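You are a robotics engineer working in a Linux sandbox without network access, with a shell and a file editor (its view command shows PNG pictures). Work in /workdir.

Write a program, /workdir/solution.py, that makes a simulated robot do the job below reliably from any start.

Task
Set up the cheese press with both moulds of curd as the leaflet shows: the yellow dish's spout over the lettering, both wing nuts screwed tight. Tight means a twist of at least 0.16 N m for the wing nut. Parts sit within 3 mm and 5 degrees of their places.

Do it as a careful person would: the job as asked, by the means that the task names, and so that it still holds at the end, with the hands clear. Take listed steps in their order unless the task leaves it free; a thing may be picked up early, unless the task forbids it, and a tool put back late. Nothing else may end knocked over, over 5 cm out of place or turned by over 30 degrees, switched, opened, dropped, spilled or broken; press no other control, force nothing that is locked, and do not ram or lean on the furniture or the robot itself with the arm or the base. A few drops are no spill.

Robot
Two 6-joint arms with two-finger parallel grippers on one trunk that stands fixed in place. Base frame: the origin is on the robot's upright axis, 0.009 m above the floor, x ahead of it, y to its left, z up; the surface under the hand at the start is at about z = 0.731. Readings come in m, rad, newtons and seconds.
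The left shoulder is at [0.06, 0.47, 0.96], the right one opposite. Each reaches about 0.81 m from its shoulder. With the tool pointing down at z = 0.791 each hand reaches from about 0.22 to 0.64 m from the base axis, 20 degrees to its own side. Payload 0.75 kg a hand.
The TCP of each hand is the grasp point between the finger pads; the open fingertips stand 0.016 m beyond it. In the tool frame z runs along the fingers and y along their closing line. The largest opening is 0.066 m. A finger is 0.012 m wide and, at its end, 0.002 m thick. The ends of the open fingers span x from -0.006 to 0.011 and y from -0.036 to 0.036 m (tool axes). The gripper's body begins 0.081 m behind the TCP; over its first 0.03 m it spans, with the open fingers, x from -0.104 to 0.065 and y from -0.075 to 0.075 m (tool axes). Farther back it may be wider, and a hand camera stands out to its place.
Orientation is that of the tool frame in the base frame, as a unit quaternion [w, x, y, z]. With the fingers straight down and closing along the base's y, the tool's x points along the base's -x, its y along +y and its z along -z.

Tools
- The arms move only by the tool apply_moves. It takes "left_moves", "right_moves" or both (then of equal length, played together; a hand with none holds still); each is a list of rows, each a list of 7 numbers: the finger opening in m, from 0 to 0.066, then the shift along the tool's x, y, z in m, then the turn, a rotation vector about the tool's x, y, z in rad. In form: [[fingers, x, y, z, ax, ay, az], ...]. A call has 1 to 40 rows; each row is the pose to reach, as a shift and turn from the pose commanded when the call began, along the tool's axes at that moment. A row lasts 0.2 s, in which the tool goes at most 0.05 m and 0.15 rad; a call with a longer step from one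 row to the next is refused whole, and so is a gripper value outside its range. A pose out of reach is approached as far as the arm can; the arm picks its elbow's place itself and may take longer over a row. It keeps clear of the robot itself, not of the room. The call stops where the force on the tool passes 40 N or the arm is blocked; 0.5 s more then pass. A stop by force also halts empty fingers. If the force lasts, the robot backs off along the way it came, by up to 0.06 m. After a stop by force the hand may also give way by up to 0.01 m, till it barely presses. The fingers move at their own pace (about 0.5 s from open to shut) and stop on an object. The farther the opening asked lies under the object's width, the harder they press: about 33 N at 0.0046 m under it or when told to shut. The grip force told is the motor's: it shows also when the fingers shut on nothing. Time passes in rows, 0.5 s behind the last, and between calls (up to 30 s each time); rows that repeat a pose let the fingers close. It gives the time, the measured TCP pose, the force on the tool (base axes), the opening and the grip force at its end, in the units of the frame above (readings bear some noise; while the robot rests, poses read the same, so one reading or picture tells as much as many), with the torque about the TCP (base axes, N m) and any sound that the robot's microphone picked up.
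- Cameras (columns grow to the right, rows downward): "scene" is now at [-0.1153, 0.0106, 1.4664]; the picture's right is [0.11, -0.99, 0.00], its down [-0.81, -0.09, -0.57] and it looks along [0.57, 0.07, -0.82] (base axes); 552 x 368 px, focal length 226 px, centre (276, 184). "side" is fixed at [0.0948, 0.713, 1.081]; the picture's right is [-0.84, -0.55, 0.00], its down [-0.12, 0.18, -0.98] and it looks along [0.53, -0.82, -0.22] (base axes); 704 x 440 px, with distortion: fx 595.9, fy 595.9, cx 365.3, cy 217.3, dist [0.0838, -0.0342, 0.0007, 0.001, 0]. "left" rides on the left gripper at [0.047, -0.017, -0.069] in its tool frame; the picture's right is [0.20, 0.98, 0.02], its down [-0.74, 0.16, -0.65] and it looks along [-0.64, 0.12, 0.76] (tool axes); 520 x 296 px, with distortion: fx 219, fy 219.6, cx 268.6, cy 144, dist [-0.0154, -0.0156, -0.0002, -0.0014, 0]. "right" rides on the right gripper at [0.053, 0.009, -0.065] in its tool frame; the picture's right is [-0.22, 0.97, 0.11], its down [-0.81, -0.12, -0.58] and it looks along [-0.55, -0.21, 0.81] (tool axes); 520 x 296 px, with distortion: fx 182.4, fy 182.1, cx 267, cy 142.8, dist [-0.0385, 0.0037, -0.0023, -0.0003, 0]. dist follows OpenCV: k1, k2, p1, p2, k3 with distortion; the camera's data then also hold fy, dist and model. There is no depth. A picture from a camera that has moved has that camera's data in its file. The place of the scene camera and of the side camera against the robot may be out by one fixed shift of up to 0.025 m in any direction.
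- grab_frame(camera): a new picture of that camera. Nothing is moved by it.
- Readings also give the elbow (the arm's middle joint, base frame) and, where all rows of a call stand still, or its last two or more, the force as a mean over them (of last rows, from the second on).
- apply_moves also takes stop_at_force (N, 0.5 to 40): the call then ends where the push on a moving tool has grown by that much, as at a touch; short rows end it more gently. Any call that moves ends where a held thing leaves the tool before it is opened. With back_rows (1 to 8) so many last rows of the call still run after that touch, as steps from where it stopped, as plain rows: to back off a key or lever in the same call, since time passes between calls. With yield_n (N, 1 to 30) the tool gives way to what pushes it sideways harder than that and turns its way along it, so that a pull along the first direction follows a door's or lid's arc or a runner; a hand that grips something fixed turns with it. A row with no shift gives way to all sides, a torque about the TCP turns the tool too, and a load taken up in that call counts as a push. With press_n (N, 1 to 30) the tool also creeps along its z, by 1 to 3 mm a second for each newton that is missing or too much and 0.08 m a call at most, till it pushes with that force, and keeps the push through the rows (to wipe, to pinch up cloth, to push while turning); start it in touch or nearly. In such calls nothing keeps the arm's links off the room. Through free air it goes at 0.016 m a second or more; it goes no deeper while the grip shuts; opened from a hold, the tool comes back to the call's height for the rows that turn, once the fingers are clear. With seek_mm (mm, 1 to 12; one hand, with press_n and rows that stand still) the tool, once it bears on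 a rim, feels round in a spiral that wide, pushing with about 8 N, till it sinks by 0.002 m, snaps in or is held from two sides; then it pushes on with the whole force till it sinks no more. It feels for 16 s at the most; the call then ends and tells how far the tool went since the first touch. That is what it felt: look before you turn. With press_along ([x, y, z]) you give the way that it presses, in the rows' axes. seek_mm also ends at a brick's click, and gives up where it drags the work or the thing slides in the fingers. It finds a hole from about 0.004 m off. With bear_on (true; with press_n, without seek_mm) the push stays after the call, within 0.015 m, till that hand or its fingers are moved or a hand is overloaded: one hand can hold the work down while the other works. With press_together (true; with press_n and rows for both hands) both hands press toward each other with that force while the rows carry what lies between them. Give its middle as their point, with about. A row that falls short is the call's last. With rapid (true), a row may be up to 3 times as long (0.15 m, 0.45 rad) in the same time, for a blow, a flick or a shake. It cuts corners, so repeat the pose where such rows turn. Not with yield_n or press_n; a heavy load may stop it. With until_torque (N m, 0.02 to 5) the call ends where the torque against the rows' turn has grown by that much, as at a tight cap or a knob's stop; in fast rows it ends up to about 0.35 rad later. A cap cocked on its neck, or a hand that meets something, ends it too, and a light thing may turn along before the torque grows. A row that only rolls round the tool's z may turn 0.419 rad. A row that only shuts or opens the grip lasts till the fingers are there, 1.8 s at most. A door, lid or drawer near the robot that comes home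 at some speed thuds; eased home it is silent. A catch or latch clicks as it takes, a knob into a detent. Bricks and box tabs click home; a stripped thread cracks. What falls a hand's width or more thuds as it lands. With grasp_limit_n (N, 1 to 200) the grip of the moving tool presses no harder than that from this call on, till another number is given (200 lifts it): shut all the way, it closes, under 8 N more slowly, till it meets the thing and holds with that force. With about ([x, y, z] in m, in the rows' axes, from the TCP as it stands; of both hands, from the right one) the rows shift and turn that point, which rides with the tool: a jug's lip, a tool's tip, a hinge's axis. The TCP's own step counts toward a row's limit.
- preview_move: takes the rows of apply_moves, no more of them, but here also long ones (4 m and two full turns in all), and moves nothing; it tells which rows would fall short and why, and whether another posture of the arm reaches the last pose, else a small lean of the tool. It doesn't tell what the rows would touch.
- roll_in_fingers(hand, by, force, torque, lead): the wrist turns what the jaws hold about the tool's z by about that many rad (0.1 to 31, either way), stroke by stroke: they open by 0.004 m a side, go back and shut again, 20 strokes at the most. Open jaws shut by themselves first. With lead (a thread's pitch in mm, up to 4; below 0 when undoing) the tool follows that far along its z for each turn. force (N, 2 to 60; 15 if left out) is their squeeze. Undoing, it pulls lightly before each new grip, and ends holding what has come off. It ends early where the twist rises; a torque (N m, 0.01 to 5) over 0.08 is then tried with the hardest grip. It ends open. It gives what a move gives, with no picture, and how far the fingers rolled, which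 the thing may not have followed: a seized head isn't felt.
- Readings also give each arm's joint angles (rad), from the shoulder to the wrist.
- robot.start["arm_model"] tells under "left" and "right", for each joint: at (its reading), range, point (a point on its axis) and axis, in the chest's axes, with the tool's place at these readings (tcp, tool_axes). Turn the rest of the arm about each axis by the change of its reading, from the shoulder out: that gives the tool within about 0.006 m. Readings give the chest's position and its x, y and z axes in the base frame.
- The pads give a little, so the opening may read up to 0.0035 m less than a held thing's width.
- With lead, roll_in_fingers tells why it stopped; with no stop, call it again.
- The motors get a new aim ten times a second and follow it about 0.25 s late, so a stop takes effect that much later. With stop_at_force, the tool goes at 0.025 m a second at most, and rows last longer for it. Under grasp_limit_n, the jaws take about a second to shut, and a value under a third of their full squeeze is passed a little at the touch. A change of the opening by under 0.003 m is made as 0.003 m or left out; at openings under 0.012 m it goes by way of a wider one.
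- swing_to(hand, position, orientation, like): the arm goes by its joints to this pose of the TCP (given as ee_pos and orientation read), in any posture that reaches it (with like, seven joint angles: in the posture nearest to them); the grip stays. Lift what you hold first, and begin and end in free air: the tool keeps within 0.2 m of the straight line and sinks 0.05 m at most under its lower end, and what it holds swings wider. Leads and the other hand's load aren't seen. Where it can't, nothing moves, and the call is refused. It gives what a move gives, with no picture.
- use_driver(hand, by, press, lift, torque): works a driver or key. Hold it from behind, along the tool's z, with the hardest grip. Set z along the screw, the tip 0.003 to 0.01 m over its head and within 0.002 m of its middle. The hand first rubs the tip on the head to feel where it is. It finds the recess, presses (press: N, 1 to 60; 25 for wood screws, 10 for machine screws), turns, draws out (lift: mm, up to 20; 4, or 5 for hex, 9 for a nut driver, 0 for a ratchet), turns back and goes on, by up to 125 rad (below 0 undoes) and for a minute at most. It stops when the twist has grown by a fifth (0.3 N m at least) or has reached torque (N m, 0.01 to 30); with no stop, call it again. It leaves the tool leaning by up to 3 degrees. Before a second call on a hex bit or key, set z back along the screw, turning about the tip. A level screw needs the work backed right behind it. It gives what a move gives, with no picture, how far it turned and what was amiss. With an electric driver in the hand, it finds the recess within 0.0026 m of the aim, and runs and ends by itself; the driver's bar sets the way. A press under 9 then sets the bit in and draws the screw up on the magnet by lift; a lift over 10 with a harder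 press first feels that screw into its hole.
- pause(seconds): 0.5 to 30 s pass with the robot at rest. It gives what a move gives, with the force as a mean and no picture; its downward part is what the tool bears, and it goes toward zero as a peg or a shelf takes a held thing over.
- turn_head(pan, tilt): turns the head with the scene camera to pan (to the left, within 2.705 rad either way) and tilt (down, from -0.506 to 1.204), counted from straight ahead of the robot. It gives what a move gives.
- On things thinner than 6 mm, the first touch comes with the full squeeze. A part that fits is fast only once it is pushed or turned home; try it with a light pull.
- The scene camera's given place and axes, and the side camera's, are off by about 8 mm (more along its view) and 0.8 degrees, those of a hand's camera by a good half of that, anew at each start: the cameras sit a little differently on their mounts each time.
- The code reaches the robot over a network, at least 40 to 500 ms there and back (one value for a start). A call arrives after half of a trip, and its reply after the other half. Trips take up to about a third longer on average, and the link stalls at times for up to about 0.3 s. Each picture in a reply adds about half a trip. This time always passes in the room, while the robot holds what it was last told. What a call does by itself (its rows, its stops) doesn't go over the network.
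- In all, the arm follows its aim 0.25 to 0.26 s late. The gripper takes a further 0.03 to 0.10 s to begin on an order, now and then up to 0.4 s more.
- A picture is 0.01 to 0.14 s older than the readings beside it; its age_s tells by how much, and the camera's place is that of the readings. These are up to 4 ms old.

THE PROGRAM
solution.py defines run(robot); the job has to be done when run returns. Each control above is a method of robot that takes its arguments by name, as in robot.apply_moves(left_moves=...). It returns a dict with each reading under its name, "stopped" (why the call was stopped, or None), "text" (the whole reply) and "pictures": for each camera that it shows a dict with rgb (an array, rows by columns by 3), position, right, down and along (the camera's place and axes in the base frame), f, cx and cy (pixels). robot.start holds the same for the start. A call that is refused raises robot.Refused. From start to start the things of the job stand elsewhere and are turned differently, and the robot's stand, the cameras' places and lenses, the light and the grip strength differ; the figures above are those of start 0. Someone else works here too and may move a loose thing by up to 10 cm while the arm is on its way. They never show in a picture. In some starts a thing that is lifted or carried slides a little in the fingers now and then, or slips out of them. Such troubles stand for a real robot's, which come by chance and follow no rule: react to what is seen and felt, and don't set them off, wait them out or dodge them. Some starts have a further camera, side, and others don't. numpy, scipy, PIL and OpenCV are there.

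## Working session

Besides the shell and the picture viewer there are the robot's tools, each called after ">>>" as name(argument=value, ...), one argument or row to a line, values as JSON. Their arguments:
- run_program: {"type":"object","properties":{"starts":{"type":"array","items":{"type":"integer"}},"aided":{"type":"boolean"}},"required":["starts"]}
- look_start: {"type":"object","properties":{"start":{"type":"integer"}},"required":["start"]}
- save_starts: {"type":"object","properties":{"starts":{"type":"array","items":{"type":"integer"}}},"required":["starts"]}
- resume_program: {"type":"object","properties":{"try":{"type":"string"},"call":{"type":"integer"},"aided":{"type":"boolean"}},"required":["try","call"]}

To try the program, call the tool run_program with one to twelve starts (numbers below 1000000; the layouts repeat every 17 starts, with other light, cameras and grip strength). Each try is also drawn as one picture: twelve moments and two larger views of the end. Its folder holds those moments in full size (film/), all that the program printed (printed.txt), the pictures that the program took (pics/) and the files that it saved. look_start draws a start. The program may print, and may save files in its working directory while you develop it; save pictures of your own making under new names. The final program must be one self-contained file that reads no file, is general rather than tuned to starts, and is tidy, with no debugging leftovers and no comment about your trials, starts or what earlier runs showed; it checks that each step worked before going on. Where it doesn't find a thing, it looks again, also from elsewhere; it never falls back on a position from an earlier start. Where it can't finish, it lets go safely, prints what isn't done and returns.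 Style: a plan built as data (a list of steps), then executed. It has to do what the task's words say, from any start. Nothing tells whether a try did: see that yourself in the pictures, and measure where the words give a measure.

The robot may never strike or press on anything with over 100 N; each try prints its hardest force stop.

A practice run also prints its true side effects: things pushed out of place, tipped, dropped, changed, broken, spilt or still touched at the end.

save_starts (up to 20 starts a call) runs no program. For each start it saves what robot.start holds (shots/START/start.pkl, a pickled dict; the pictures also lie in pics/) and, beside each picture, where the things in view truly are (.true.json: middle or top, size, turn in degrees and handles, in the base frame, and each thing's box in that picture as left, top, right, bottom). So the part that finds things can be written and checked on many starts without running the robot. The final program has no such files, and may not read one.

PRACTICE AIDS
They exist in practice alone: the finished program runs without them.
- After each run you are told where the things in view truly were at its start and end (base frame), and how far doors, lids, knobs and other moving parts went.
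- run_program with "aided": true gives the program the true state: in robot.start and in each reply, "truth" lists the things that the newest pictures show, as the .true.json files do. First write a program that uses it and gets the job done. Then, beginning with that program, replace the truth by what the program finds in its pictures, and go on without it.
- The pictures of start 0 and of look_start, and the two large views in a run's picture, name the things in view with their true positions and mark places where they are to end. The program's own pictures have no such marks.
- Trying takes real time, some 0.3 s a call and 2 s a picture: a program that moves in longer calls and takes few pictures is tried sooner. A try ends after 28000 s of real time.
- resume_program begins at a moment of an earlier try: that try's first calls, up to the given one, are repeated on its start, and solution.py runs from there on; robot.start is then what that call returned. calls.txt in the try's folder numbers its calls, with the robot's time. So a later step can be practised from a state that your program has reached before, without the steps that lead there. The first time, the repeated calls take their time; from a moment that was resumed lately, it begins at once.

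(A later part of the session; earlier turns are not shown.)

```bash
cd /workdir && ls && wc -l src/*.py exp/*.py
```

```text
build.py
exp
pics
runs
shots
solution.py
src
start0
tmp
   218 src/00_geometry.py
   228 src/10_shapes.py
   295 src/20_vision.py
   230 src/30_scene.py
   135 src/40_arm.py
   236 src/45_planning.py
   119 src/50_eyes.py
   182 src/60_handling.py
    45 exp/b1.py
    27 exp/b2.py
     8 exp/d1.py
    59 exp/dev.py
    34 exp/e1.py
     9 exp/e2.py
    17 exp/e3.py
    18 exp/e4.py
     3 exp/e5.py
    21 exp/e6.py
    15 exp/e7.py
    17 exp/e8.py
    41 exp/f1.py
    15 exp/g1.py
    18 exp/g2.py
    53 exp/g3.py
    21 exp/g4.py
    38 exp/g5.py
    65 exp/harness.py
    27 exp/k1.py
    31 exp/k2.py
    19 exp/k3.py
    76 exp/lib0.py
    12 exp/mont.py
    32 exp/p1.py
    13 exp/p2.py
    14 exp/p3.py
    15 exp/p4.py
    25 exp/p5.py
    36 exp/s1.py
    21 exp/s2.py
    17 exp/s3.py
    21 exp/s4.py
    20 exp/s5.py
    13 exp/s6.py
    14 exp/s7.py
     7 exp/s8.py
     7 exp/t1.py
     9 exp/v.py
   180 exp/vis0.py
    12 exp/worlds.py
  2788 total
```

```bash
cd /workdir && cat src/00_geometry.py src/10_shapes.py
```

```text
"""Set up the cheese press: dish, two moulds, two followers, beam, two wing nuts.

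The robot photographs the table, fits edge models of the parts to the pictures and
calibrates both arms against them. Then it builds the plan as a list of steps and
executes it, looking before each grasp and checking the outcome of each step.
Poses are 4 x 4 matrices in the base frame; lengths are in metres unless marked MM.
"""
from copy import copy
from dataclasses import dataclass
from functools import cached_property
from itertools import product

import cv2
import numpy as np
from scipy.ndimage import uniform_filter1d
from scipy.spatial.distance import cdist
from scipy.spatial.transform import Rotation

MM = 1e-3
DEG = np.pi / 180
UP = np.array([0.0, 0.0, 1.0])


class Setback(Exception):
    """Something did not work out; the step may be tried again."""


# ------------------------------------------------------------------ geometry

def rot(vector):
    return cv2.Rodrigues(np.array(vector, float))[0]


def rotvec(R):
    return Rotation.from_matrix(R).as_rotvec()


def rx(angle):
    return rot([angle, 0, 0])


def ry(angle):
    return rot([0, angle, 0])


def rz(angle):
    return rot([0, 0, angle])


def norm(vectors):
    return np.linalg.norm(vectors, axis=-1)


def unit(vector):
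    return np.asarray(vector, float) / max(norm(vector), 1e-12)


def wrap(angle, period=2 * np.pi):
    return (angle + period / 2) % period - period / 2


def pose(R=None, at=(0, 0, 0)):
    T = np.eye(4)
    if R is not None:
        T[:3, :3] = R
    T[:3, 3] = at
    return T


def inv(T):
    return pose(T[:3, :3].T, -T[:3, :3].T @ T[:3, 3])


def apply(T, points):
    return np.asarray(points) @ T[:3, :3].T + T[:3, 3]


def shifted(T, shift):
    return pose(T[:3, :3], T[:3, 3] + shift)


def turned(T, R, pivot):
    return pose(R, pivot - R @ pivot) @ T


def twist(start, end):
    """Shift and rotation vector, in base axes, that take one pose to another."""
    return np.r_[end[:3, 3] - start[:3, 3], rotvec(end[:3, :3] @ start[:3, :3].T)]


def twisted(T, change):
    return pose(rot(change[3:]) @ T[:3, :3], T[:3, 3] + change[:3])


def line(start, end, shift, turn):
    """Even steps from one pose to another, none longer than this shift and turn."""
    change = twist(start, end)
    count = int(max(norm(change[:3]) / shift, norm(change[3:]) / turn)) + 1
    return [twisted(start, change * (index + 1) / count) for index in range(count)]


def heading(T):
    return np.arctan2(T[1, 0], T[0, 0])


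def tilt(T):
    return np.arccos(np.clip(T[2, 2], -1, 1))


def righted(T):
    """The rotation of a pose after the least turn that stands its z upright."""
    return rot(unit(np.cross(T[:3, 2], UP)) * tilt(T)) @ T[:3, :3]


# ---------------------------------------------------------------- kinematics

SIDES = {"left": 1.0, "right": -1.0}
UPPER_ARM = np.array([0.06, 0.0, 0.3])
FOREARM, HAND = 0.3, 0.1998
JOINT_LOW = np.array([-2.0, -1.0, 0.36, -2.4, 0.2, -3.0])
JOINT_HIGH = np.array([2.0, 1.2, 2.8, 2.4, 2.17, 3.0])
FINGERS_DOWN = ry(np.pi)
OPEN = 0.066


def leeway(q):
    """How far joint readings stay from the limits of their use; negative if beyond."""
    return np.nan_to_num(np.minimum(q - JOINT_LOW, JOINT_HIGH - q).min(-1), nan=-1)


class Linkage:
    """One arm's kinematics, as its motors read it and as it truly stands.

    The errors are six joint offsets, the shift (3) and tilt (2) of the shoulder,
    and the shift (3) and turn (3) of the fingers against the wrist.
    """

    SPREAD = np.r_[0.03, 0.03, 0.03, 0.06, 0.05, 0.06, [0.004] * 3, [0.005] * 2,
                   [0.001] * 3, [0.006] * 3]
    size = len(SPREAD)

    def __init__(self, side):
        self.shoulder = np.array([0.06, 0.47 * SIDES[side], 0.96])
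        self.signs = np.array([-SIDES[side], 1, 1, -SIDES[side], 1, -SIDES[side]])
        self.errors = np.zeros(self.size)

    def nudge(self, change):
        self.errors = self.errors + change

    def chain(self, q):
        """Joint axes, a point on each of them, and the tool's pose."""
        waist = rz(q[0])
        elbow = self.shoulder + waist @ ry(q[1]) @ UPPER_ARM
        forearm = waist @ ry(q[1] + q[2]) @ rz(q[3])
        wrist = elbow + FOREARM * forearm[:, 2]
        tool = forearm @ ry(q[4]) @ rz(q[5])
        axes = np.array([UP, waist[:, 1], waist[:, 1], forearm[:, 2], forearm[:, 1], tool[:, 2]])
        points = np.array([self.shoulder, self.shoulder, elbow, wrist, wrist, wrist])
        return axes, points, pose(tool, wrist + HAND * tool[:, 2])

    def read_pose(self, q):
        return self.chain(q)[2]

    def seat(self):
        leaning = turned(np.eye(4), rot([*self.errors[9:11], 0]), self.shoulder)
        return shifted(leaning, self.errors[6:9])

    def flange(self):
        return pose(rot(self.errors[14:]), self.errors[11:14])

    def true_pose(self, q, reading=None):
        """The tool's pose; the pose reading, if given, refines the coarser joint readings."""
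        T = self.seat() @ self.read_pose(q + self.errors[:6])
        if reading is not None:
            T = T @ inv(self.read_pose(q)) @ reading
        return T @ self.flange()

    def sensitivity(self, q, point):
        """How a frame that rides on the tool at this point moves with each error."""
        axes, points, tool = self.chain(q + self.errors[:6])

        def turns(axes, pivots):
            return np.c_[np.cross(axes, point - pivots), axes]

        def slides(axes):
            return np.c_[axes, 0 * axes]

        return np.vstack([turns(axes, points), slides(np.eye(3)),
                          turns(np.eye(3)[:2], self.shoulder), slides(tool[:3, :3].T),
                          turns(tool[:3, :3].T, tool[:3, 3])]).T

    def solve(self, T):
        """Joint readings that truly put the tool at each pose; NaN where none reach it."""
        T = inv(self.seat()) @ T @ inv(self.flange())
        x, y, z = (T[..., :3, 3] - HAND * T[..., :3, 2] - self.shoulder).T
        reach, upper = np.sqrt(x * x + y * y + z * z), norm(UPPER_ARM)
        cosine = (reach ** 2 - upper ** 2 - FOREARM ** 2) / (2 * upper * FOREARM)
        elbow = np.arccos(np.where(np.abs(cosine) < 1, cosine, np.nan))
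        pitch = np.arccos(z / reach) - np.arcsin(FOREARM * np.sin(elbow) / reach)
        waist, bend = np.arctan2(y, x), np.arctan2(UPPER_ARM[0], UPPER_ARM[2])
        ahead, left, up = (T[..., row, :3].T for row in range(3))
        ahead, left = (np.cos(waist) * ahead + np.sin(waist) * left,
                       np.cos(waist) * left - np.sin(waist) * ahead)
        ahead, up = (np.cos(pitch + elbow) * ahead - np.sin(pitch + elbow) * up,
                     np.cos(pitch + elbow) * up + np.sin(pitch + elbow) * ahead)
        q = [waist, pitch - bend, elbow + bend, np.arctan2(left[2], ahead[2]),
             np.arccos(np.clip(up[2], -1, 1)), np.arctan2(up[1], -up[0])]
        return np.array(q).T - self.errors[:6]

    def bearing(self, point):
        return np.arctan2(point[1] - self.shoulder[1], point[0] - self.shoulder[0])

    def reaching(self, point, lean=0.0, roll=0.0, aside=0.0):
        """Tool pose at a point, leaning outward and aside, and rolled about itself."""
        return pose(rz(self.bearing(point)) @ ry(-lean) @ rx(aside) @ rz(roll) @ FINGERS_DOWN,
                    point)


# -------------------------------------------------------------------- shapes

class Shape:
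    """A part at full size: solids that hide and collide, and edges that show in pictures.

    The builder methods take millimetres.
    """

    def __init__(self, spacing):
        self.spacing = spacing
        self.points, self.tangents = np.zeros((0, 3)), np.zeros((0, 3))
        self.flanks = np.zeros((0, 6))
        self.solids = []

    def add_edge(self, points, tangents):
        self.points = np.vstack([self.points, points * MM])
        self.tangents = np.vstack([self.tangents, tangents * MM])

    def steps(self, length, least=1):
        count = max(least, round(length / self.spacing))
        return (np.arange(count) + 0.5) / count

    def lines(self, *corners):
        corners = np.array(corners, float)
        for start, end in zip(corners, corners[1:]):
            t = self.steps(norm(end - start))[:, None]
            self.add_edge(start + t * (end - start), np.ones_like(t) * (end - start) / len(t))
        return self

    def frame(self, x, y, z):
        return self.lines((-x, -y, z), (x, -y, z), (x, y, z), (-x, y, z), (-x, -y, z))

    def circle(self, x, z, radius):
        a = 2 * np.pi * self.steps(2 * np.pi * radius, 12)
        self.add_edge(np.c_[x + radius * np.cos(a), radius * np.sin(a), z + 0 * a],
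                      np.c_[-np.sin(a), np.cos(a), 0 * a] * 2 * np.pi * radius / len(a))
        return self

    def flank(self, x, low, high, radius, top_radius=None):
        """The two outlines of an upright cylinder, which depend on where it is seen from."""
        t = self.steps(high - low, 3)
        radii = radius + t * ((top_radius or radius) - radius)
        rows = np.c_[x + 0 * t, 0 * t, low + t * (high - low), radii, (high - low) / len(t) + 0 * t]
        for side in (-1, 1):
            self.flanks = np.vstack([self.flanks, np.c_[rows * MM, side + 0 * t]])
        return self

    def block(self, low, high, hollow=False, round_=False):
        low, high = np.array(low) * MM, np.array(high) * MM
        self.solids.append(((low + high) / 2, (high - low) / 2, hollow, round_))
        return self

    def rod(self, x, low, high, radius, hollow=False):
        return self.block((x - radius, -radius, low), (x + radius, radius, high), hollow, True)

    def brick(self, x, y, low, high):
        for corner in ((-x, -y), (x, -y), (x, y), (-x, y)):
            self.lines((*corner, low), (*corner, high))
        return self.block((-x, -y, low), (x, y, high)).frame(x, y, low).frame(x, y, high)

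    @cached_property
    def radius(self):
        return norm(self.points).max()

    def edges(self, eye):
        centre, radius, step, side = self.flanks[:, :3], *self.flanks[:, 3:].T
        toward = eye[:2] - centre[:, :2]
        outside = norm(toward) > radius
        a = (np.arctan2(toward[:, 1], toward[:, 0])
             + side * np.arccos(radius / np.maximum(norm(toward), radius)))
        points = centre + radius[:, None] * np.c_[np.cos(a), np.sin(a), 0 * a]
        return (np.vstack([self.points, points]),
                np.vstack([self.tangents, np.outer(step * outside, UP)]))

    def thickness(self, eye, points):
        """Length of solid on each line of sight."""
        rays = points - eye + 1e-12
        flat = (rays[:, :2] ** 2).sum(1)
        total = np.zeros(len(points))
        for centre, half, hollow, round_ in self.solids:
            origin = eye - centre
            ends = (-half - origin) / rays, (half - origin) / rays
            enter, leave = np.minimum(*ends).max(1), np.maximum(*ends).min(1)
            if round_:
                middle = -rays[:, :2] @ origin[:2] / flat
                chord = middle ** 2 - (origin[:2] @ origin[:2] - half[0] ** 2) / flat
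                chord = np.sqrt(np.maximum(chord, 0))
                enter, leave = np.maximum(enter, middle - chord), np.minimum(leave, middle + chord)
            inside = np.maximum(np.minimum(leave, 1) - np.maximum(enter, 0), 0)
            total += -inside if hollow else inside
        return total * norm(rays)

    def distance(self, points):
        """Signed distance of points from the solid."""
        total = np.full(len(points), np.inf)
        for centre, half, hollow, round_ in self.solids:
            gaps = np.abs(points - centre) - half
            if round_:
                gaps = np.c_[norm(points[:, :2] - centre[:2]) - half[0], gaps[:, 2]]
            if hollow:
                gaps[:, -1] = centre[2] - half[2] - points[:, 2]
            distance = norm(np.maximum(gaps, 0)) + np.minimum(gaps.max(1), 0)
            total = np.maximum(total, -distance) if hollow else np.minimum(total, distance)
        return total


BOARD = (450, 149.6, 12)
DECK, RAIL_TOP, STUD_X, STUD_TOP = 35, 38.5, 108.1, 174
DISH_FLOOR, RING_TOP, RING_X = 6, 9, 42.5
CURD_TOP, MOULD_TOP, FOLLOWER_TOP, BEAM_TOP, HUB_TOP = 49.6, 69.9, 50, 19.5, 10.8


def base_shape():
    shape = Shape(5).brick(129.6, 64.4, 3.1, 33.8)
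    for x in (-STUD_X, STUD_X):
        shape.rod(x, 33.8, STUD_TOP, 3.8).flank(x, 42, STUD_TOP - 3, 3.8)
        shape.circle(x, STUD_TOP, 3.1).circle(x, 39.3, 7.2)
    return shape


def dish_shape():
    shape = Shape(5).brick(84.7, 42.4, 0, 22.8).frame(81.3, 38.9, 22.8)
    shape.block((-81.3, -38.9, DISH_FLOOR), (81.3, 38.9, 22.8), hollow=True)
    for side in (-1, 1):
        for radius, hollow in ((33.2, False), (30.2, True)):
            shape.rod(side * RING_X, DISH_FLOOR, RING_TOP, radius, hollow)
            shape.circle(side * RING_X, DISH_FLOOR, radius)
        shape.lines((side * 11, -72, 16.4), (side * 11, -43, 16.4))
    return shape.block((-11, -72, 4), (11, -42.4, 16.4)).lines((-11, -72, 6.8), (11, -72, 6.8))


def mould_shape():
    shape = Shape(5).rod(0, 0, 69, 28.9).rod(0, CURD_TOP, 69, 27.4, hollow=True)
    shape.circle(0, 0, 28.6).flank(0, 0, 67, 28.95).circle(0, CURD_TOP, 26.6)
    return shape.circle(0, MOULD_TOP, 29.9).circle(0, 69.2, 27.4)


def follower_shape():
    shape = Shape(4).rod(0, 0, 12.8, 25.7).rod(0, 12.8, FOLLOWER_TOP, 12.6)
    shape.circle(0, 1.9, 25.7).circle(0, 12.8, 25.7).flank(0, 2, 12.8, 25.7).circle(0, 18.1, 12.8)
    return shape.circle(0, FOLLOWER_TOP, 12.1).flank(0, 18, FOLLOWER_TOP, 12.7)


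def beam_shape():
    shape = Shape(4).brick(128, 15.8, 0, BEAM_TOP)
    for x in (-STUD_X, STUD_X):
        shape.rod(x, 0, BEAM_TOP, 4.85, hollow=True).circle(x, BEAM_TOP, 4.85)
    return shape


def nut_shape():
    shape = Shape(2.5).rod(0, 0, 4, 9.4).rod(0, 4, HUB_TOP, 8.8).rod(0, 0, HUB_TOP, 3.8, True)
    shape.circle(0, 0, 9.8).circle(0, HUB_TOP, 8.8).circle(0, HUB_TOP, 3.8)
    wing = ((10.6, 1), (24.7, 11.4), (25.8, 18), (23.7, 23.4), (16, 23.4), (8, 11.6))
    for side in (-1, 1):
        for x, z in ((12, 9), (16.5, 13), (21, 18)):
            shape.block((side * x - 4, -1.6, z - 5), (side * x + 4, 1.6, z + 5))
        for y in (-1.6, 1.6):
            shape.lines(*[(side * x, y, z) for x, z in wing])
    return shape.flank(0, 0, HUB_TOP, 9.8, 8.8)


SHAPES = {
    "board": Shape(10).block(-np.array(BOARD), (*BOARD[:2], 0)).frame(*BOARD[:2], 0),
    "base": base_shape(), "dish": dish_shape(), "mould": mould_shape(),
    "follower": follower_shape(), "beam": beam_shape(), "nut": nut_shape(),
    "leaflet": Shape(10).block((-210, -152, -170), (210, 152, 0)).frame(210, 152, 0),
    "finger": Shape(3).lines((8.2, 2.4, 16), (15.5, 18, -20))
                      .lines((8.2, 0, 16), (-1.4, 0, 16), (-21.4, 5.4, -40)),
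}

# Cross-sections of one finger in tool axes: z, least x, greatest x, inner y, outer y.
FINGER = MM * np.array([
    (16, -1.5, 8.2, 0, 2.4), (-20, -14.3, 16, 3.5, 18), (-30, -18, 18.5, 4.5, 22.5),
    (-42, -22, 25, 5.6, 27), (-50, -25, 28, 6.4, 28), (-58, -26, 27, 7, 28),
    (-66, -20, 19, 8, 30), (-82, -20, 19, 8, 36)])


class Gauge:
    """The size of this press against the shapes, common to all of its parts."""

    size = 1

    def __init__(self, scale):
        self.scale = scale

    def nudge(self, change):
        self.scale += change[0]


class Body:
    """Something whose pose is estimated."""

    size = 6

    def __init__(self, T):
        self.T = T

    @property
    def at(self):
        return self.T[:3, 3]

    def nudge(self, change):
        self.T = twisted(self.T, change)


class Part(Body):
    def __init__(self, kind, T, gauge):
        super().__init__(T)
        self.kind, self.shape, self.gauge = kind, SHAPES[kind], gauge

    def posed(self, T):
        return Part(self.kind, T, self.gauge)

    def local(self, points):
        return apply(inv(self.T), points) / self.gauge.scale

    def world(self, points):
        return apply(self.T, np.asarray(points) * self.gauge.scale)

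    def distance(self, points):
        return self.shape.distance(self.local(points)) * self.gauge.scale

    def spot(self, x, y, z):
        """The point at these millimetres of the shape."""
        return self.world(np.array([x, y, z]) * MM)
```

```bash
cd /workdir && cat src/20_vision.py src/30_scene.py
```

```text
# -------------------------------------------------------------------- vision

SHADE = 0.88    # share of a pure change of brightness that is put down to shadow
COARSE = (10, 7, 5, 3.5, 2.5, 1.5, 1)
MEDIUM = (4, 2.8, 2, 1.4, 1, 0.7)
FINE = (2, 1.4, 1, 0.7, 0.6)
CUBE = np.array(list(product((-1, 1), repeat=3)))
DRUM = np.array([rz(angle * DEG) @ (1, 0, z) for angle in range(0, 360, 30) for z in (-1, 1)])


def camera_pose(picture):
    axes = np.array([picture["right"], picture["down"], picture["along"]]).T
    return pose(Rotation.from_matrix(axes).as_matrix(), picture["position"])


def edge_field(image):
    """Per pixel the doubled direction of the colour edge; its length nears 1 on a clear edge."""
    image = cv2.GaussianBlur(image, (0, 0), 0.7)
    mean = cv2.blur(image, (5, 5)) + 6
    level = norm(mean)
    dx, dy = (cv2.Scharr(image, -1, *order) / 32 for order in ((1, 0), (0, 1)))
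    lx, ly = (dx * mean).sum(2) / level, (dy * mean).sum(2) / level
    xx, yy = (dx * dx).sum(2) - SHADE * lx * lx, (dy * dy).sum(2) - SHADE * ly * ly
    xy = (dx * dy).sum(2) - SHADE * lx * ly
    return np.dstack([xx - yy, 2 * xy]) / (xx + yy + (1.0 + 0.007 * level) ** 2)[..., None]


def doubled(tangents):
    """What edge_field gives for edges with these unit tangents."""
    x, y = tangents[..., 0], tangents[..., 1]
    return np.stack([y * y - x * x, -2 * x * y], -1)


class View(Body):
    """An undistorted picture with its camera's pose."""

    def __init__(self, picture):
        super().__init__(camera_pose(picture))
        self.f = picture["f"]
        self.centre = np.array([picture["cx"], picture["cy"]]) - 0.5
        self.image = np.asarray(picture["rgb"], np.float32)
        self.clear = np.zeros(self.image.shape[:2], np.uint8)
        self.clear[2:-2, 2:-2] = 1
        if picture.get("dist") is not None:
            ideal = np.array([[self.f, 0, self.centre[0]], [0, self.f, self.centre[1]], [0, 0, 1]])
            real = ideal.copy()
            real[1, 1] = picture.get("fy", self.f)
            maps = cv2.initUndistortRectifyMap(real, np.array(picture["dist"], float), None, ideal,
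                                               self.clear.shape[::-1], cv2.CV_32FC1)
            self.image = cv2.remap(self.image, *maps, cv2.INTER_CUBIC,
                                   borderMode=cv2.BORDER_REPLICATE).clip(0, 255)
            self.clear &= cv2.remap(self.clear, *maps, cv2.INTER_NEAREST)
            self.clear[np.gradient(maps[0], axis=1) < 0.45] = 0

    @cached_property
    def field(self):
        return edge_field(self.image)

    def project(self, points):
        local = apply(inv(self.T), points)
        return self.centre + self.f * local[..., :2] / np.maximum(local[..., 2:], 1e-4), local

    def sees(self, pixels):
        limit = np.array(self.clear.shape[::-1]) - 1
        index = np.clip(pixels + 0.5, 0, limit).astype(int)
        return self.clear[index[..., 1], index[..., 0]] > 0

    def sample(self, pixels, layer=None):
        return cv2.remap(self.image if layer is None else layer,
                         pixels.clip(-1e4, 1e4).astype(np.float32), None, cv2.INTER_LINEAR,
                         borderMode=cv2.BORDER_REPLICATE)

    def hide_hull(self, points):
        pixels, local = self.project(points)
        if local[:, 2].min() > 0.003:
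            hull = cv2.convexHull(pixels.round().astype(np.int32))
            cv2.fillConvexPoly(self.clear, hull, 0)
            cv2.polylines(self.clear, [hull], True, 0, 5)

    def hide_balls(self, balls):
        for pixel, local, radius in zip(*self.project(balls[:, :3]), balls[:, 3]):
            if local[2] > 0.05 and np.abs(pixel).max() < 900:
                size = self.f * radius / local[2] + 2
                cv2.circle(self.clear, tuple(pixel.round().astype(int).tolist()), int(size), 0, -1)

    def moved(self, T):
        view = copy(self)
        view.T, view.clear = T, self.clear.copy()
        return view

    def without(self, parts):
        """A copy in which these parts are hidden; of the board, only its edges."""
        view = self.moved(self.T)
        for part in parts:
            if part.kind == "board":
                rim = part.world(part.shape.points - 4 * MM * UP)
                view.hide_balls(np.insert(rim, 3, 6 * MM, axis=1))
                continue
            for centre, half, _, round_ in part.shape.solids:
                view.hide_hull(part.world(centre + half * (DRUM if round_ else CUBE)))
        return view

    def outline(self, part, blockers=()):
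        """The part's edge samples in sight: shape points, pixels, tangents and weights."""
        points, tangents = part.shape.edges(part.local(self.at))
        world = part.world(points)
        pixels, local = self.project(world)
        seen = np.flatnonzero(self.sees(pixels) & (local[:, 2] > 0.02))
        for other in dict.fromkeys([part, *blockers]):
            if len(seen) and other.kind != "board":
                solid = other.shape.thickness(other.local(self.at), other.local(world[seen]))
                seen = seen[solid < 0.8 * MM]
        ahead = self.project(part.world(points[seen] + 0.01 * tangents[seen]))[0] - pixels[seen]
        length = norm(ahead) + 1e-12
        return points[seen], pixels[seen], ahead / length[:, None], np.minimum(25 * length, 1.5)

    def slopes(self, local, normals):
        """How points, given in the camera's axes, move along normals as they shift in the room."""
        slope = np.c_[normals, -(normals * local[:, :2]).sum(1) / local[:, 2]]
        return slope * self.f / local[:, 2:] @ self.T[:3, :3].T

    def information(self, part, blockers, pivot):
        """How tightly the edges in sight fix the part's shift and its turn about a pivot."""
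        points, _, tangents, weights = self.outline(part, blockers)
        world = part.world(points)
        slope = self.slopes(self.project(world)[1], tangents[:, ::-1] * [-1, 1])
        slope = np.c_[slope, np.cross(world - pivot, slope)]
        return slope.T * weights @ slope

    def edges_near(self, pixels, tangents, reach):
        """Normals, and offsets and strengths of the clearest edges along each of them."""
        normals = tangents[:, ::-1] * [-1, 1]
        steps = np.arange(-reach - 2.0, reach + 2.5)
        across = pixels[:, None] + steps[:, None] * normals[:, None]
        profile = sum(self.sample(across + k * tangents[:, None]) for k in (-1.3, 0, 1.3)) / 3
        slope = (profile[:, 2:] - profile[:, :-2]) / 2
        mean = uniform_filter1d(profile, 5, axis=1)[:, 1:-1] + 6
        level = norm(mean)
        change = (slope ** 2).sum(2) - SHADE * ((slope * mean).sum(2) / level) ** 2
        change = np.sqrt(np.maximum(change, 0))
        before, here, after = change[:, :-2], change[:, 1:-1], change[:, 2:]
        peak = (here >= before) & (here > after)
        bow = np.minimum(before - 2 * here + after, -1e-6)
        offsets = steps[2:-2] + np.where(peak, 0.5 * (before - after) / bow, 0)
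        strength = peak * here / (1.2 + 0.008 * level[:, 1:-1])
        strength = np.minimum(strength ** 3 / (1 + strength ** 2), 6)
        best = np.argsort(-strength, axis=1)[:, :4]
        return normals, np.take_along_axis(offsets, best, 1), np.take_along_axis(strength, best, 1)


def likeness(views, part, blockers=()):
    """How well the pictures show the part at its pose: about 0 if absent, over 0.4 if there."""
    total = weight = 0.0
    for view in views:
        _, pixels, tangents, weights = view.outline(part, blockers)
        if len(pixels):
            found = view.sample(pixels[None], view.field)[0]
            total += weights @ (found * doubled(tangents)).sum(1)
            weight += weights.sum()
    return total / (weight + 2)


def spread(shift, turn):
    return np.r_[np.ones(3) * shift, np.ones(3) * turn]


def anchor(body, slack, T=None, axes=None):
    """A tie that keeps a body near a pose, its present one unless given."""
    T = body.T if T is None else T
    scale = np.kron(np.eye(2), np.eye(3) if axes is None else axes.T) / slack[:, None]
    return lambda: (scale @ twist(body.T, T), {body: scale})


def bond(part, support, slack):
    """A tie that keeps a part near the pose that it now has on its support."""
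    relative, scale = inv(support.T) @ part.T, np.diag(1 / slack)

    def tie():
        goal, riding = support.T @ relative, np.eye(6)
        riding[:3, 3:] = np.cross(goal[:3, 3] - support.at, np.eye(3))
        return scale @ twist(part.T, goal), {part: scale, support: -scale @ riding}

    return tie


def edge_tie(view, part, blockers, blur):
    """A tie that draws the part's outline to the edges found near it in the picture."""
    points, pixels, tangents, weights = view.outline(part, blockers)
    if len(points) < 3:
        return None
    normals, offsets, strengths = view.edges_near(pixels, tangents, np.ceil(2.5 * blur))

    def tie():
        world = part.world(points)
        now, local = view.project(world)
        misses = offsets - ((now - pixels) * normals).sum(1)[:, None]
        pulls = strengths * np.exp(-0.5 * (misses / blur) ** 2)
        pull = pulls.sum(1) + 1e-9
        trust = np.sqrt(weights * pull / (pull + 0.5)) / (1.5 * blur)
        slope = trust[:, None] * view.slopes(local, normals)
        return trust * (pulls * misses).sum(1) / pull, {
            part: np.c_[slope, np.cross(world - part.at, slope)],
            view: -np.c_[slope, np.cross(world - view.at, slope)],
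            part.gauge: (slope * (world - part.at)).sum(1)[:, None] / part.gauge.scale}

    return tie


def adjust(views, parts, ties, blurs, blockers=()):
    """Fit the parts to the pictures, moving only what the ties name.

    A tie gives a weighted miss and its slopes by each unknown. Returns the
    covariance of each unknown.
    """
    spans, size = {}, 0
    for unknown in dict.fromkeys(unknown for tie in ties for unknown in tie()[1]):
        spans[unknown] = np.arange(size, size + unknown.size)
        size += unknown.size
    for blur in blurs:
        seen = [edge_tie(view, part, blockers, blur) for view in views for part in parts]
        for _ in range(3):
            normal, pull = np.zeros((size, size)), np.zeros(size)
            for tie in filter(None, [*ties, *seen]):
                miss, slopes = tie()
                free = [unknown for unknown in slopes if unknown in spans]
                if free:
                    index = np.concatenate([spans[unknown] for unknown in free])
                    slope = np.hstack([slopes[unknown] for unknown in free])
                    normal[np.ix_(index, index)] += slope.T @ slope
                    pull[index] += slope.T @ miss
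            change = np.linalg.solve(normal, pull)
            for unknown, index in spans.items():
                unknown.nudge(change[index])
    covariance = np.linalg.inv(normal)
    return {unknown: covariance[np.ix_(index, index)] for unknown, index in spans.items()}


class Sweep:
    """Looks for shapes in an area by laying the pictures flat on planes over the floor."""

    LAYER = 6 * MM

    def __init__(self, views, area, floor, cell):
        self.views, self.cell, self.fields = views, cell, {}
        grid = np.dstack(np.meshgrid(*(np.arange(low, high, cell) for low, high in area)))
        self.ground = np.dstack([grid, floor(grid)])

    def field(self, layer):
        """The edges on which the pictures agree at one height."""
        if layer not in self.fields:
            plane = self.ground + UP * layer * self.LAYER
            total, cover = np.zeros_like(plane[..., :2]), 0.3
            for view in self.views:
                pixels, local = view.project(plane)
                sharpness = view.f * self.cell * (view.at[2] - plane[..., 2]) / (local ** 2).sum(2)
                weight = (view.sees(pixels) * (local[..., 2] > 0.02) * sharpness.clip(0, 1))
                if weight.any():
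                    total += weight[..., None] * edge_field(view.sample(pixels))
                    cover = cover + weight[..., None]
            self.fields[layer] = cv2.GaussianBlur((total / cover).astype(np.float32), (0, 0), 0.9)
        return self.fields[layer]

    def scores(self, part):
        """How well the part, as seen from above, matches at each place."""
        eye = part.local(UP)
        points, tangents = part.shape.edges(eye)
        tangents = (tangents @ part.T[:3, :3].T)[:, :2]
        lengths = norm(tangents) * (part.shape.thickness(eye, points) < MM)
        marks = doubled(tangents / (norm(tangents)[:, None] + 1e-9)) * lengths[:, None]
        x, y, layers = (part.world(points) / [self.cell, self.cell, self.LAYER]).round().T.astype(int)
        border, total = max(np.abs(x).max(), np.abs(y).max()), 0
        for layer in np.unique(layers[lengths > MM / 2]):
            template = np.zeros((2 * border + 1, 2 * border + 1, 2), np.float32)
            np.add.at(template, (y + border, x + border), marks * (layers == layer)[:, None])
            padded = cv2.copyMakeBorder(self.field(layer), *[border] * 4, cv2.BORDER_CONSTANT)
            total = total + cv2.matchTemplate(padded, template, cv2.TM_CCORR)
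        return total / lengths.sum()

    def best(self, parts, count):
        """Of parts posed over the origin, copies at the likeliest places, best first."""
        scores = np.array([self.scores(part) for part in parts])
        best, which = scores.max(0), scores.argmax(0)
        ridge = 0
        for angle in np.arange(0, np.pi, 4 * DEG):
            step = (rz(angle)[:2, 0] * 0.03 / self.cell).round().astype(int)
            ridge = np.maximum(ridge, np.minimum(np.roll(best, step, (0, 1)),
                                                 np.roll(best, -step, (0, 1))))
        best -= 0.8 * ridge
        for _ in range(count):
            row, column = np.unravel_index(best.argmax(), best.shape)
            cv2.circle(best, (int(column), int(row)), round(0.02 / self.cell), -1.0, -1)
            part = parts[which[row, column]]
            yield part.posed(shifted(part.T, self.ground[row, column]))


# --------------------------------------------------------------------- scene

def finger_slabs(width):
    """The corners of each piece of both fingers, in tool axes."""
    return [np.array([(x, side * (width / 2 + y), z) for z, *xs, inner, outer in pair
                      for x in xs for y in (inner, outer)])
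            for side in (-1, 1) for pair in zip(FINGER, FINGER[1:])]


def finger_balls():
    """Points all over one finger, with a radius that grows away from its tip."""
    balls = []
    for z in np.array([16, 12, 8, 3, -2, -8, -14, -20, -28, -36, -45, -55, -65, -76]) * MM:
        low, high, inner, outer = (np.interp(-z, -FINGER[:, 0], column) for column in FINGER.T[1:])
        balls += [(x, y, z, 0.03 * (16 * MM - z))
                  for x in np.linspace(low, high, int((high - low) / 0.012) + 3)
                  for y in (inner, outer)]
    return np.array(balls)


# Balls that make up the gripper, in tool axes: x, y, z, radius.
FINGER_BALLS = finger_balls()
GRIPPER_BALLS = MM * np.array([
    *product((-20, 20), (-54, -27, 0, 27, 54), [-102], [24]), (60, 8, -88, 27), (60, -8, -88, 27),
    (-50, 0, -112, 33), (-76, 0, -116, 37), (0, 0, -145, 45), (0, 0, -175, 42)])
PAD = np.array([3.3, 0, 13]) * MM


def hand_balls(width):
    finger = FINGER_BALLS + (0, width / 2, 0, 0)
    return np.r_[finger, finger * (1, -1, 1, 1), GRIPPER_BALLS]


def carried(T, balls):
    return np.c_[apply(T, balls[:, :3]), balls[:, 3]]


def link_balls(linkage, q):
    shoulder, _, elbow, wrist, *_ = linkage.chain(q + linkage.errors[:6])[1]
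    return np.insert(np.r_[np.linspace(shoulder, elbow, 6), np.linspace(elbow, wrist, 9)], 3, 0.042, 1)


@dataclass
class Stance:
    """One arm's readings at one moment."""

    linkage: Linkage
    q: np.ndarray
    reading: np.ndarray
    width: float

    @property
    def T(self):
        return self.linkage.true_pose(self.q, self.reading)

    def balls(self):
        """Balls that enclose the arm without its fingers: x, y, z, radius."""
        return np.r_[link_balls(self.linkage, self.q), carried(self.T, GRIPPER_BALLS)]


class HandView(View):
    """A picture from a hand's camera, whose pose follows from the arm's."""

    def __init__(self, picture, stance):
        super().__init__(picture)
        self.stance = stance
        self.told_mount = inv(stance.reading) @ self.T

    def expected(self):
        return self.stance.T @ self.stance.linkage.mount

    def tie(self):
        scale = np.diag(1 / spread(0.6 * MM, 0.15 * DEG))
        linkage, expected = self.stance.linkage, self.expected()
        return scale @ twist(self.T, expected), {
            self: scale, linkage: -scale @ linkage.sensitivity(self.stance.q, expected[:3, 3])}


def camera_mount(views):
    """Where a hand's camera sits against its fingers, which stand still in its pictures."""
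    mean = copy(views[0])
    mean.T, mean.image = mean.told_mount, np.mean([view.image for view in views], 0)
    fingers = [Part("finger", pose(np.diag([1, side, 1]), (0, side * mean.stance.width / 2, 0)),
                    Gauge(1)) for side in (-1, 1)]
    slack = spread(np.array([2.5, 2.5, 4]) * MM, 0.005)
    adjust([mean], fingers, [anchor(mean, slack)], (14, 10, *COARSE, 0.7, 0.7))
    return mean.T


def linkage_tie(linkage):
    scale = np.diag(1 / linkage.SPREAD)
    return lambda: (-scale @ linkage.errors, {linkage: scale})


def gauge_tie(gauge):
    return lambda: (np.array([0.97 - gauge.scale]) / 0.03, {gauge: np.array([[1 / 0.03]])})


# How each kind may rest: turn about its x, height of its origin, and the headings to try.
RESTS = {
    "dish": [(0, 0, range(0, 360, 6))],
    "beam": [(0, 0, range(0, 180, 2))],
    "mould": [(0, 0, [0]), (20, 2, range(0, 360, 45))],
    "follower": [(0, 0, [0]), (21, 2, range(0, 360, 45))],
    "nut": [(0, 0, range(0, 180, 12))],
}
PLATFORM = (0.21, 0.845)    # front edge and top of the robot's own platform
KINDS = ["dish", "beam", "mould", "mould", "follower", "follower", "nut", "nut"]
KEYED = {"dish": 2 * np.pi, "beam": np.pi}    # the turn after which these kinds fit again
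CONVINCING = {"dish": 0.55, "beam": 0.62, "mould": 0.42, "follower": 0.45, "nut": 0.35}
FLAT = np.array([0.02, 0.02, 0.2 * MM, 0.002, 0.002, 0.3])
LOOSE = np.array([0.02, 0.02, 0.008, 0.2, 0.2, 0.3])
RESTING = np.array([0.008, 0.008, MM, 0.005, 0.005, 0.1])
SNUG = np.array([0.5 * MM, 0.5 * MM, 0.2 * MM, 0.002, 0.002, 0.006])
GRIPPED = spread(2.5 * MM, 0.08)


def around(point, reach):
    return np.c_[point[:2] - reach, point[:2] + reach]


def level(height):
    return lambda grid: np.full(grid.shape[:-1], height)


def find_press(overview):
    """The board and the base in a picture from the head, and how alike they look."""
    found = []
    headings = np.arange(-120, -59, 2) * DEG
    boards = [Part("board", pose(rz(angle)), Gauge(0.965)) for angle in headings]
    for board in Sweep([overview], [(0.15, 1), (-0.9, 0.9)], level(0.75), 6 * MM).best(boards, 6):
        board.gauge = gauge = Gauge(0.965)
        slack = np.array([0.03, 0.03, 0.01, 0.01, 0.01, 0.1])
        adjust([overview], [board], [anchor(board, slack), gauge_tie(gauge)], MEDIUM)
        board.T = pose(righted(board.T), board.at)
        sweep = Sweep([overview], around(board.at, np.array([0.2, 0.4])), level(board.at[2]), 4 * MM)
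        for base in sweep.best([Part("base", pose(rz(angle)), gauge) for angle in headings], 2):
            adjust([overview], [base], [anchor(base, FLAT)], MEDIUM)
            base.T = pose(righted(base.T), [*base.at[:2], board.at[2]])
            found.append((likeness([overview], board, [base]) * likeness([overview], base),
                          board, base))
    return max(found, key=lambda entry: entry[0])


class Scene:
    """What is known of the things on the table."""

    def __init__(self, board, base):
        self.board, self.base, self.gauge = board, base, board.gauge
        self.parts = [base]
        self.seated = {("base", 0): base}
        self.leaflet = None

    def calibrate(self, overview, views, rough):
        """Fit both arms and the known parts to all pictures at once."""
        things = [self.board, *self.parts]
        ties = [anchor(overview, spread(0.012, 0.015)), gauge_tie(self.gauge),
                anchor(self.board, np.array([0.1, 0.1, 0.03, 1e-4, 1e-4, 0.3])),
                *map(linkage_tie, {view.stance.linkage for view in views}),
                *(view.tie for view in views)]
        for part in self.parts:
            flat = tilt(part.T) < 3 * DEG and abs(part.at[2] - self.board.at[2]) < 3 * MM
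            if flat:
                part.T = pose(righted(part.T), [*part.at[:2], self.board.at[2]])
            ties.append(bond(part, self.board, FLAT if flat else LOOSE))
        if rough:
            held = [anchor(thing, spread(0.003, 0.005)) for thing in things]
            adjust(views, things, ties + held, (16, 12, 10, 8, 6, 5, 4), self.parts)
        adjust([overview, *views], things, ties, MEDIUM if rough else FINE, self.parts)

    def floor(self, grid):
        """Height of the board or table under points, eased over the board's edge."""
        local = self.board.local(np.insert(grid[..., :2], 2, self.board.at[2], axis=-1))
        beyond = (np.abs(local[..., :2]) - np.array(BOARD[:2]) * MM).max(-1)
        return self.board.at[2] - BOARD[2] * MM * np.clip(beyond / 0.04 + 0.5, 0, 1)

    def find_leaflet(self, views):
        sheets = [Part("leaflet", self.board.T @ pose(rx(60 * DEG), (x, 0.24, 0.12)), Gauge(1))
                  for x in np.arange(-0.15, 0.16, 0.05)]
        for sheet in sheets:
            adjust(views, [sheet], [anchor(sheet, FLAT * 3)], COARSE)
        self.leaflet = max(sheets, key=lambda sheet: likeness(views, sheet))

    def search(self, kind, views, area, known):
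        """The likeliest part of a kind that the pictures show besides the known ones, if any."""
        sweep = Sweep([view.without([self.board, self.leaflet, *known]) for view in views],
                      area, self.floor, 2.5 * MM)
        rests = [Part(kind, pose(rz(angle * DEG) @ rx(turn * DEG), UP * height * MM), self.gauge)
                 for turn, height, headings in RESTS[kind] for angle in headings]

        def fitted(part):
            near = [view for view in views if len(view.outline(part)[0]) > 8]
            adjust(near, [part], [anchor(part, LOOSE)], FINE if kind == "nut" else MEDIUM, known)
            return likeness(near, part, known) * self.has_room(part, known), part

        def best(parts):
            return max(map(fitted, parts), key=lambda entry: entry[0])

        guesses = list(sweep.best(rests, 5))
        if kind == "dish":
            guesses += [dish.posed(dish.T @ pose(rz(np.pi))) for dish in guesses[:2]]
        _, part = best(guesses)
        jolts = np.r_[np.zeros((1, 3)), np.eye(3), -np.eye(3)] * 0.1 * min(part.shape.radius, 0.07)
        score, part = best(part.posed(shifted(part.T, jolt)) for jolt in jolts)
        return part if score > CONVINCING[kind] else None

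    def gaps(self, balls, skip=None, reach=0.03):
        """How far each ball stays from the things on the table, up to reach."""
        gaps = np.full(len(balls), reach)
        for thing in [self.leaflet, *self.parts]:
            near = norm(balls[:, :3] - thing.at) - balls[:, 3] < thing.shape.radius + reach
            if thing is not skip and near.any():
                gaps[near] = np.minimum(gaps[near], thing.distance(balls[near, :3]) - balls[near, 3])
        return gaps

    def heights(self, balls):
        """How far each ball stays from the table, the board and the robot's platform."""
        points = balls[:, :3]
        table = points[:, 2] - self.board.spot(0, 0, -BOARD[2])[2]
        platform = np.maximum(points[:, 0] - PLATFORM[0], points[:, 2] - PLATFORM[1])
        return np.min([table, self.board.distance(points), platform], 0) - balls[:, 3]

    def has_room(self, part, others):
        points = part.world(part.shape.points)
        core = points + 0.3 * (points.mean(0) - points)
        return (min(other.distance(core).min() for other in [self.board, *others]) > -2 * MM
                and all(norm(part.at - other.at) > 0.02 for other in others
                        if other.kind == part.kind))
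```

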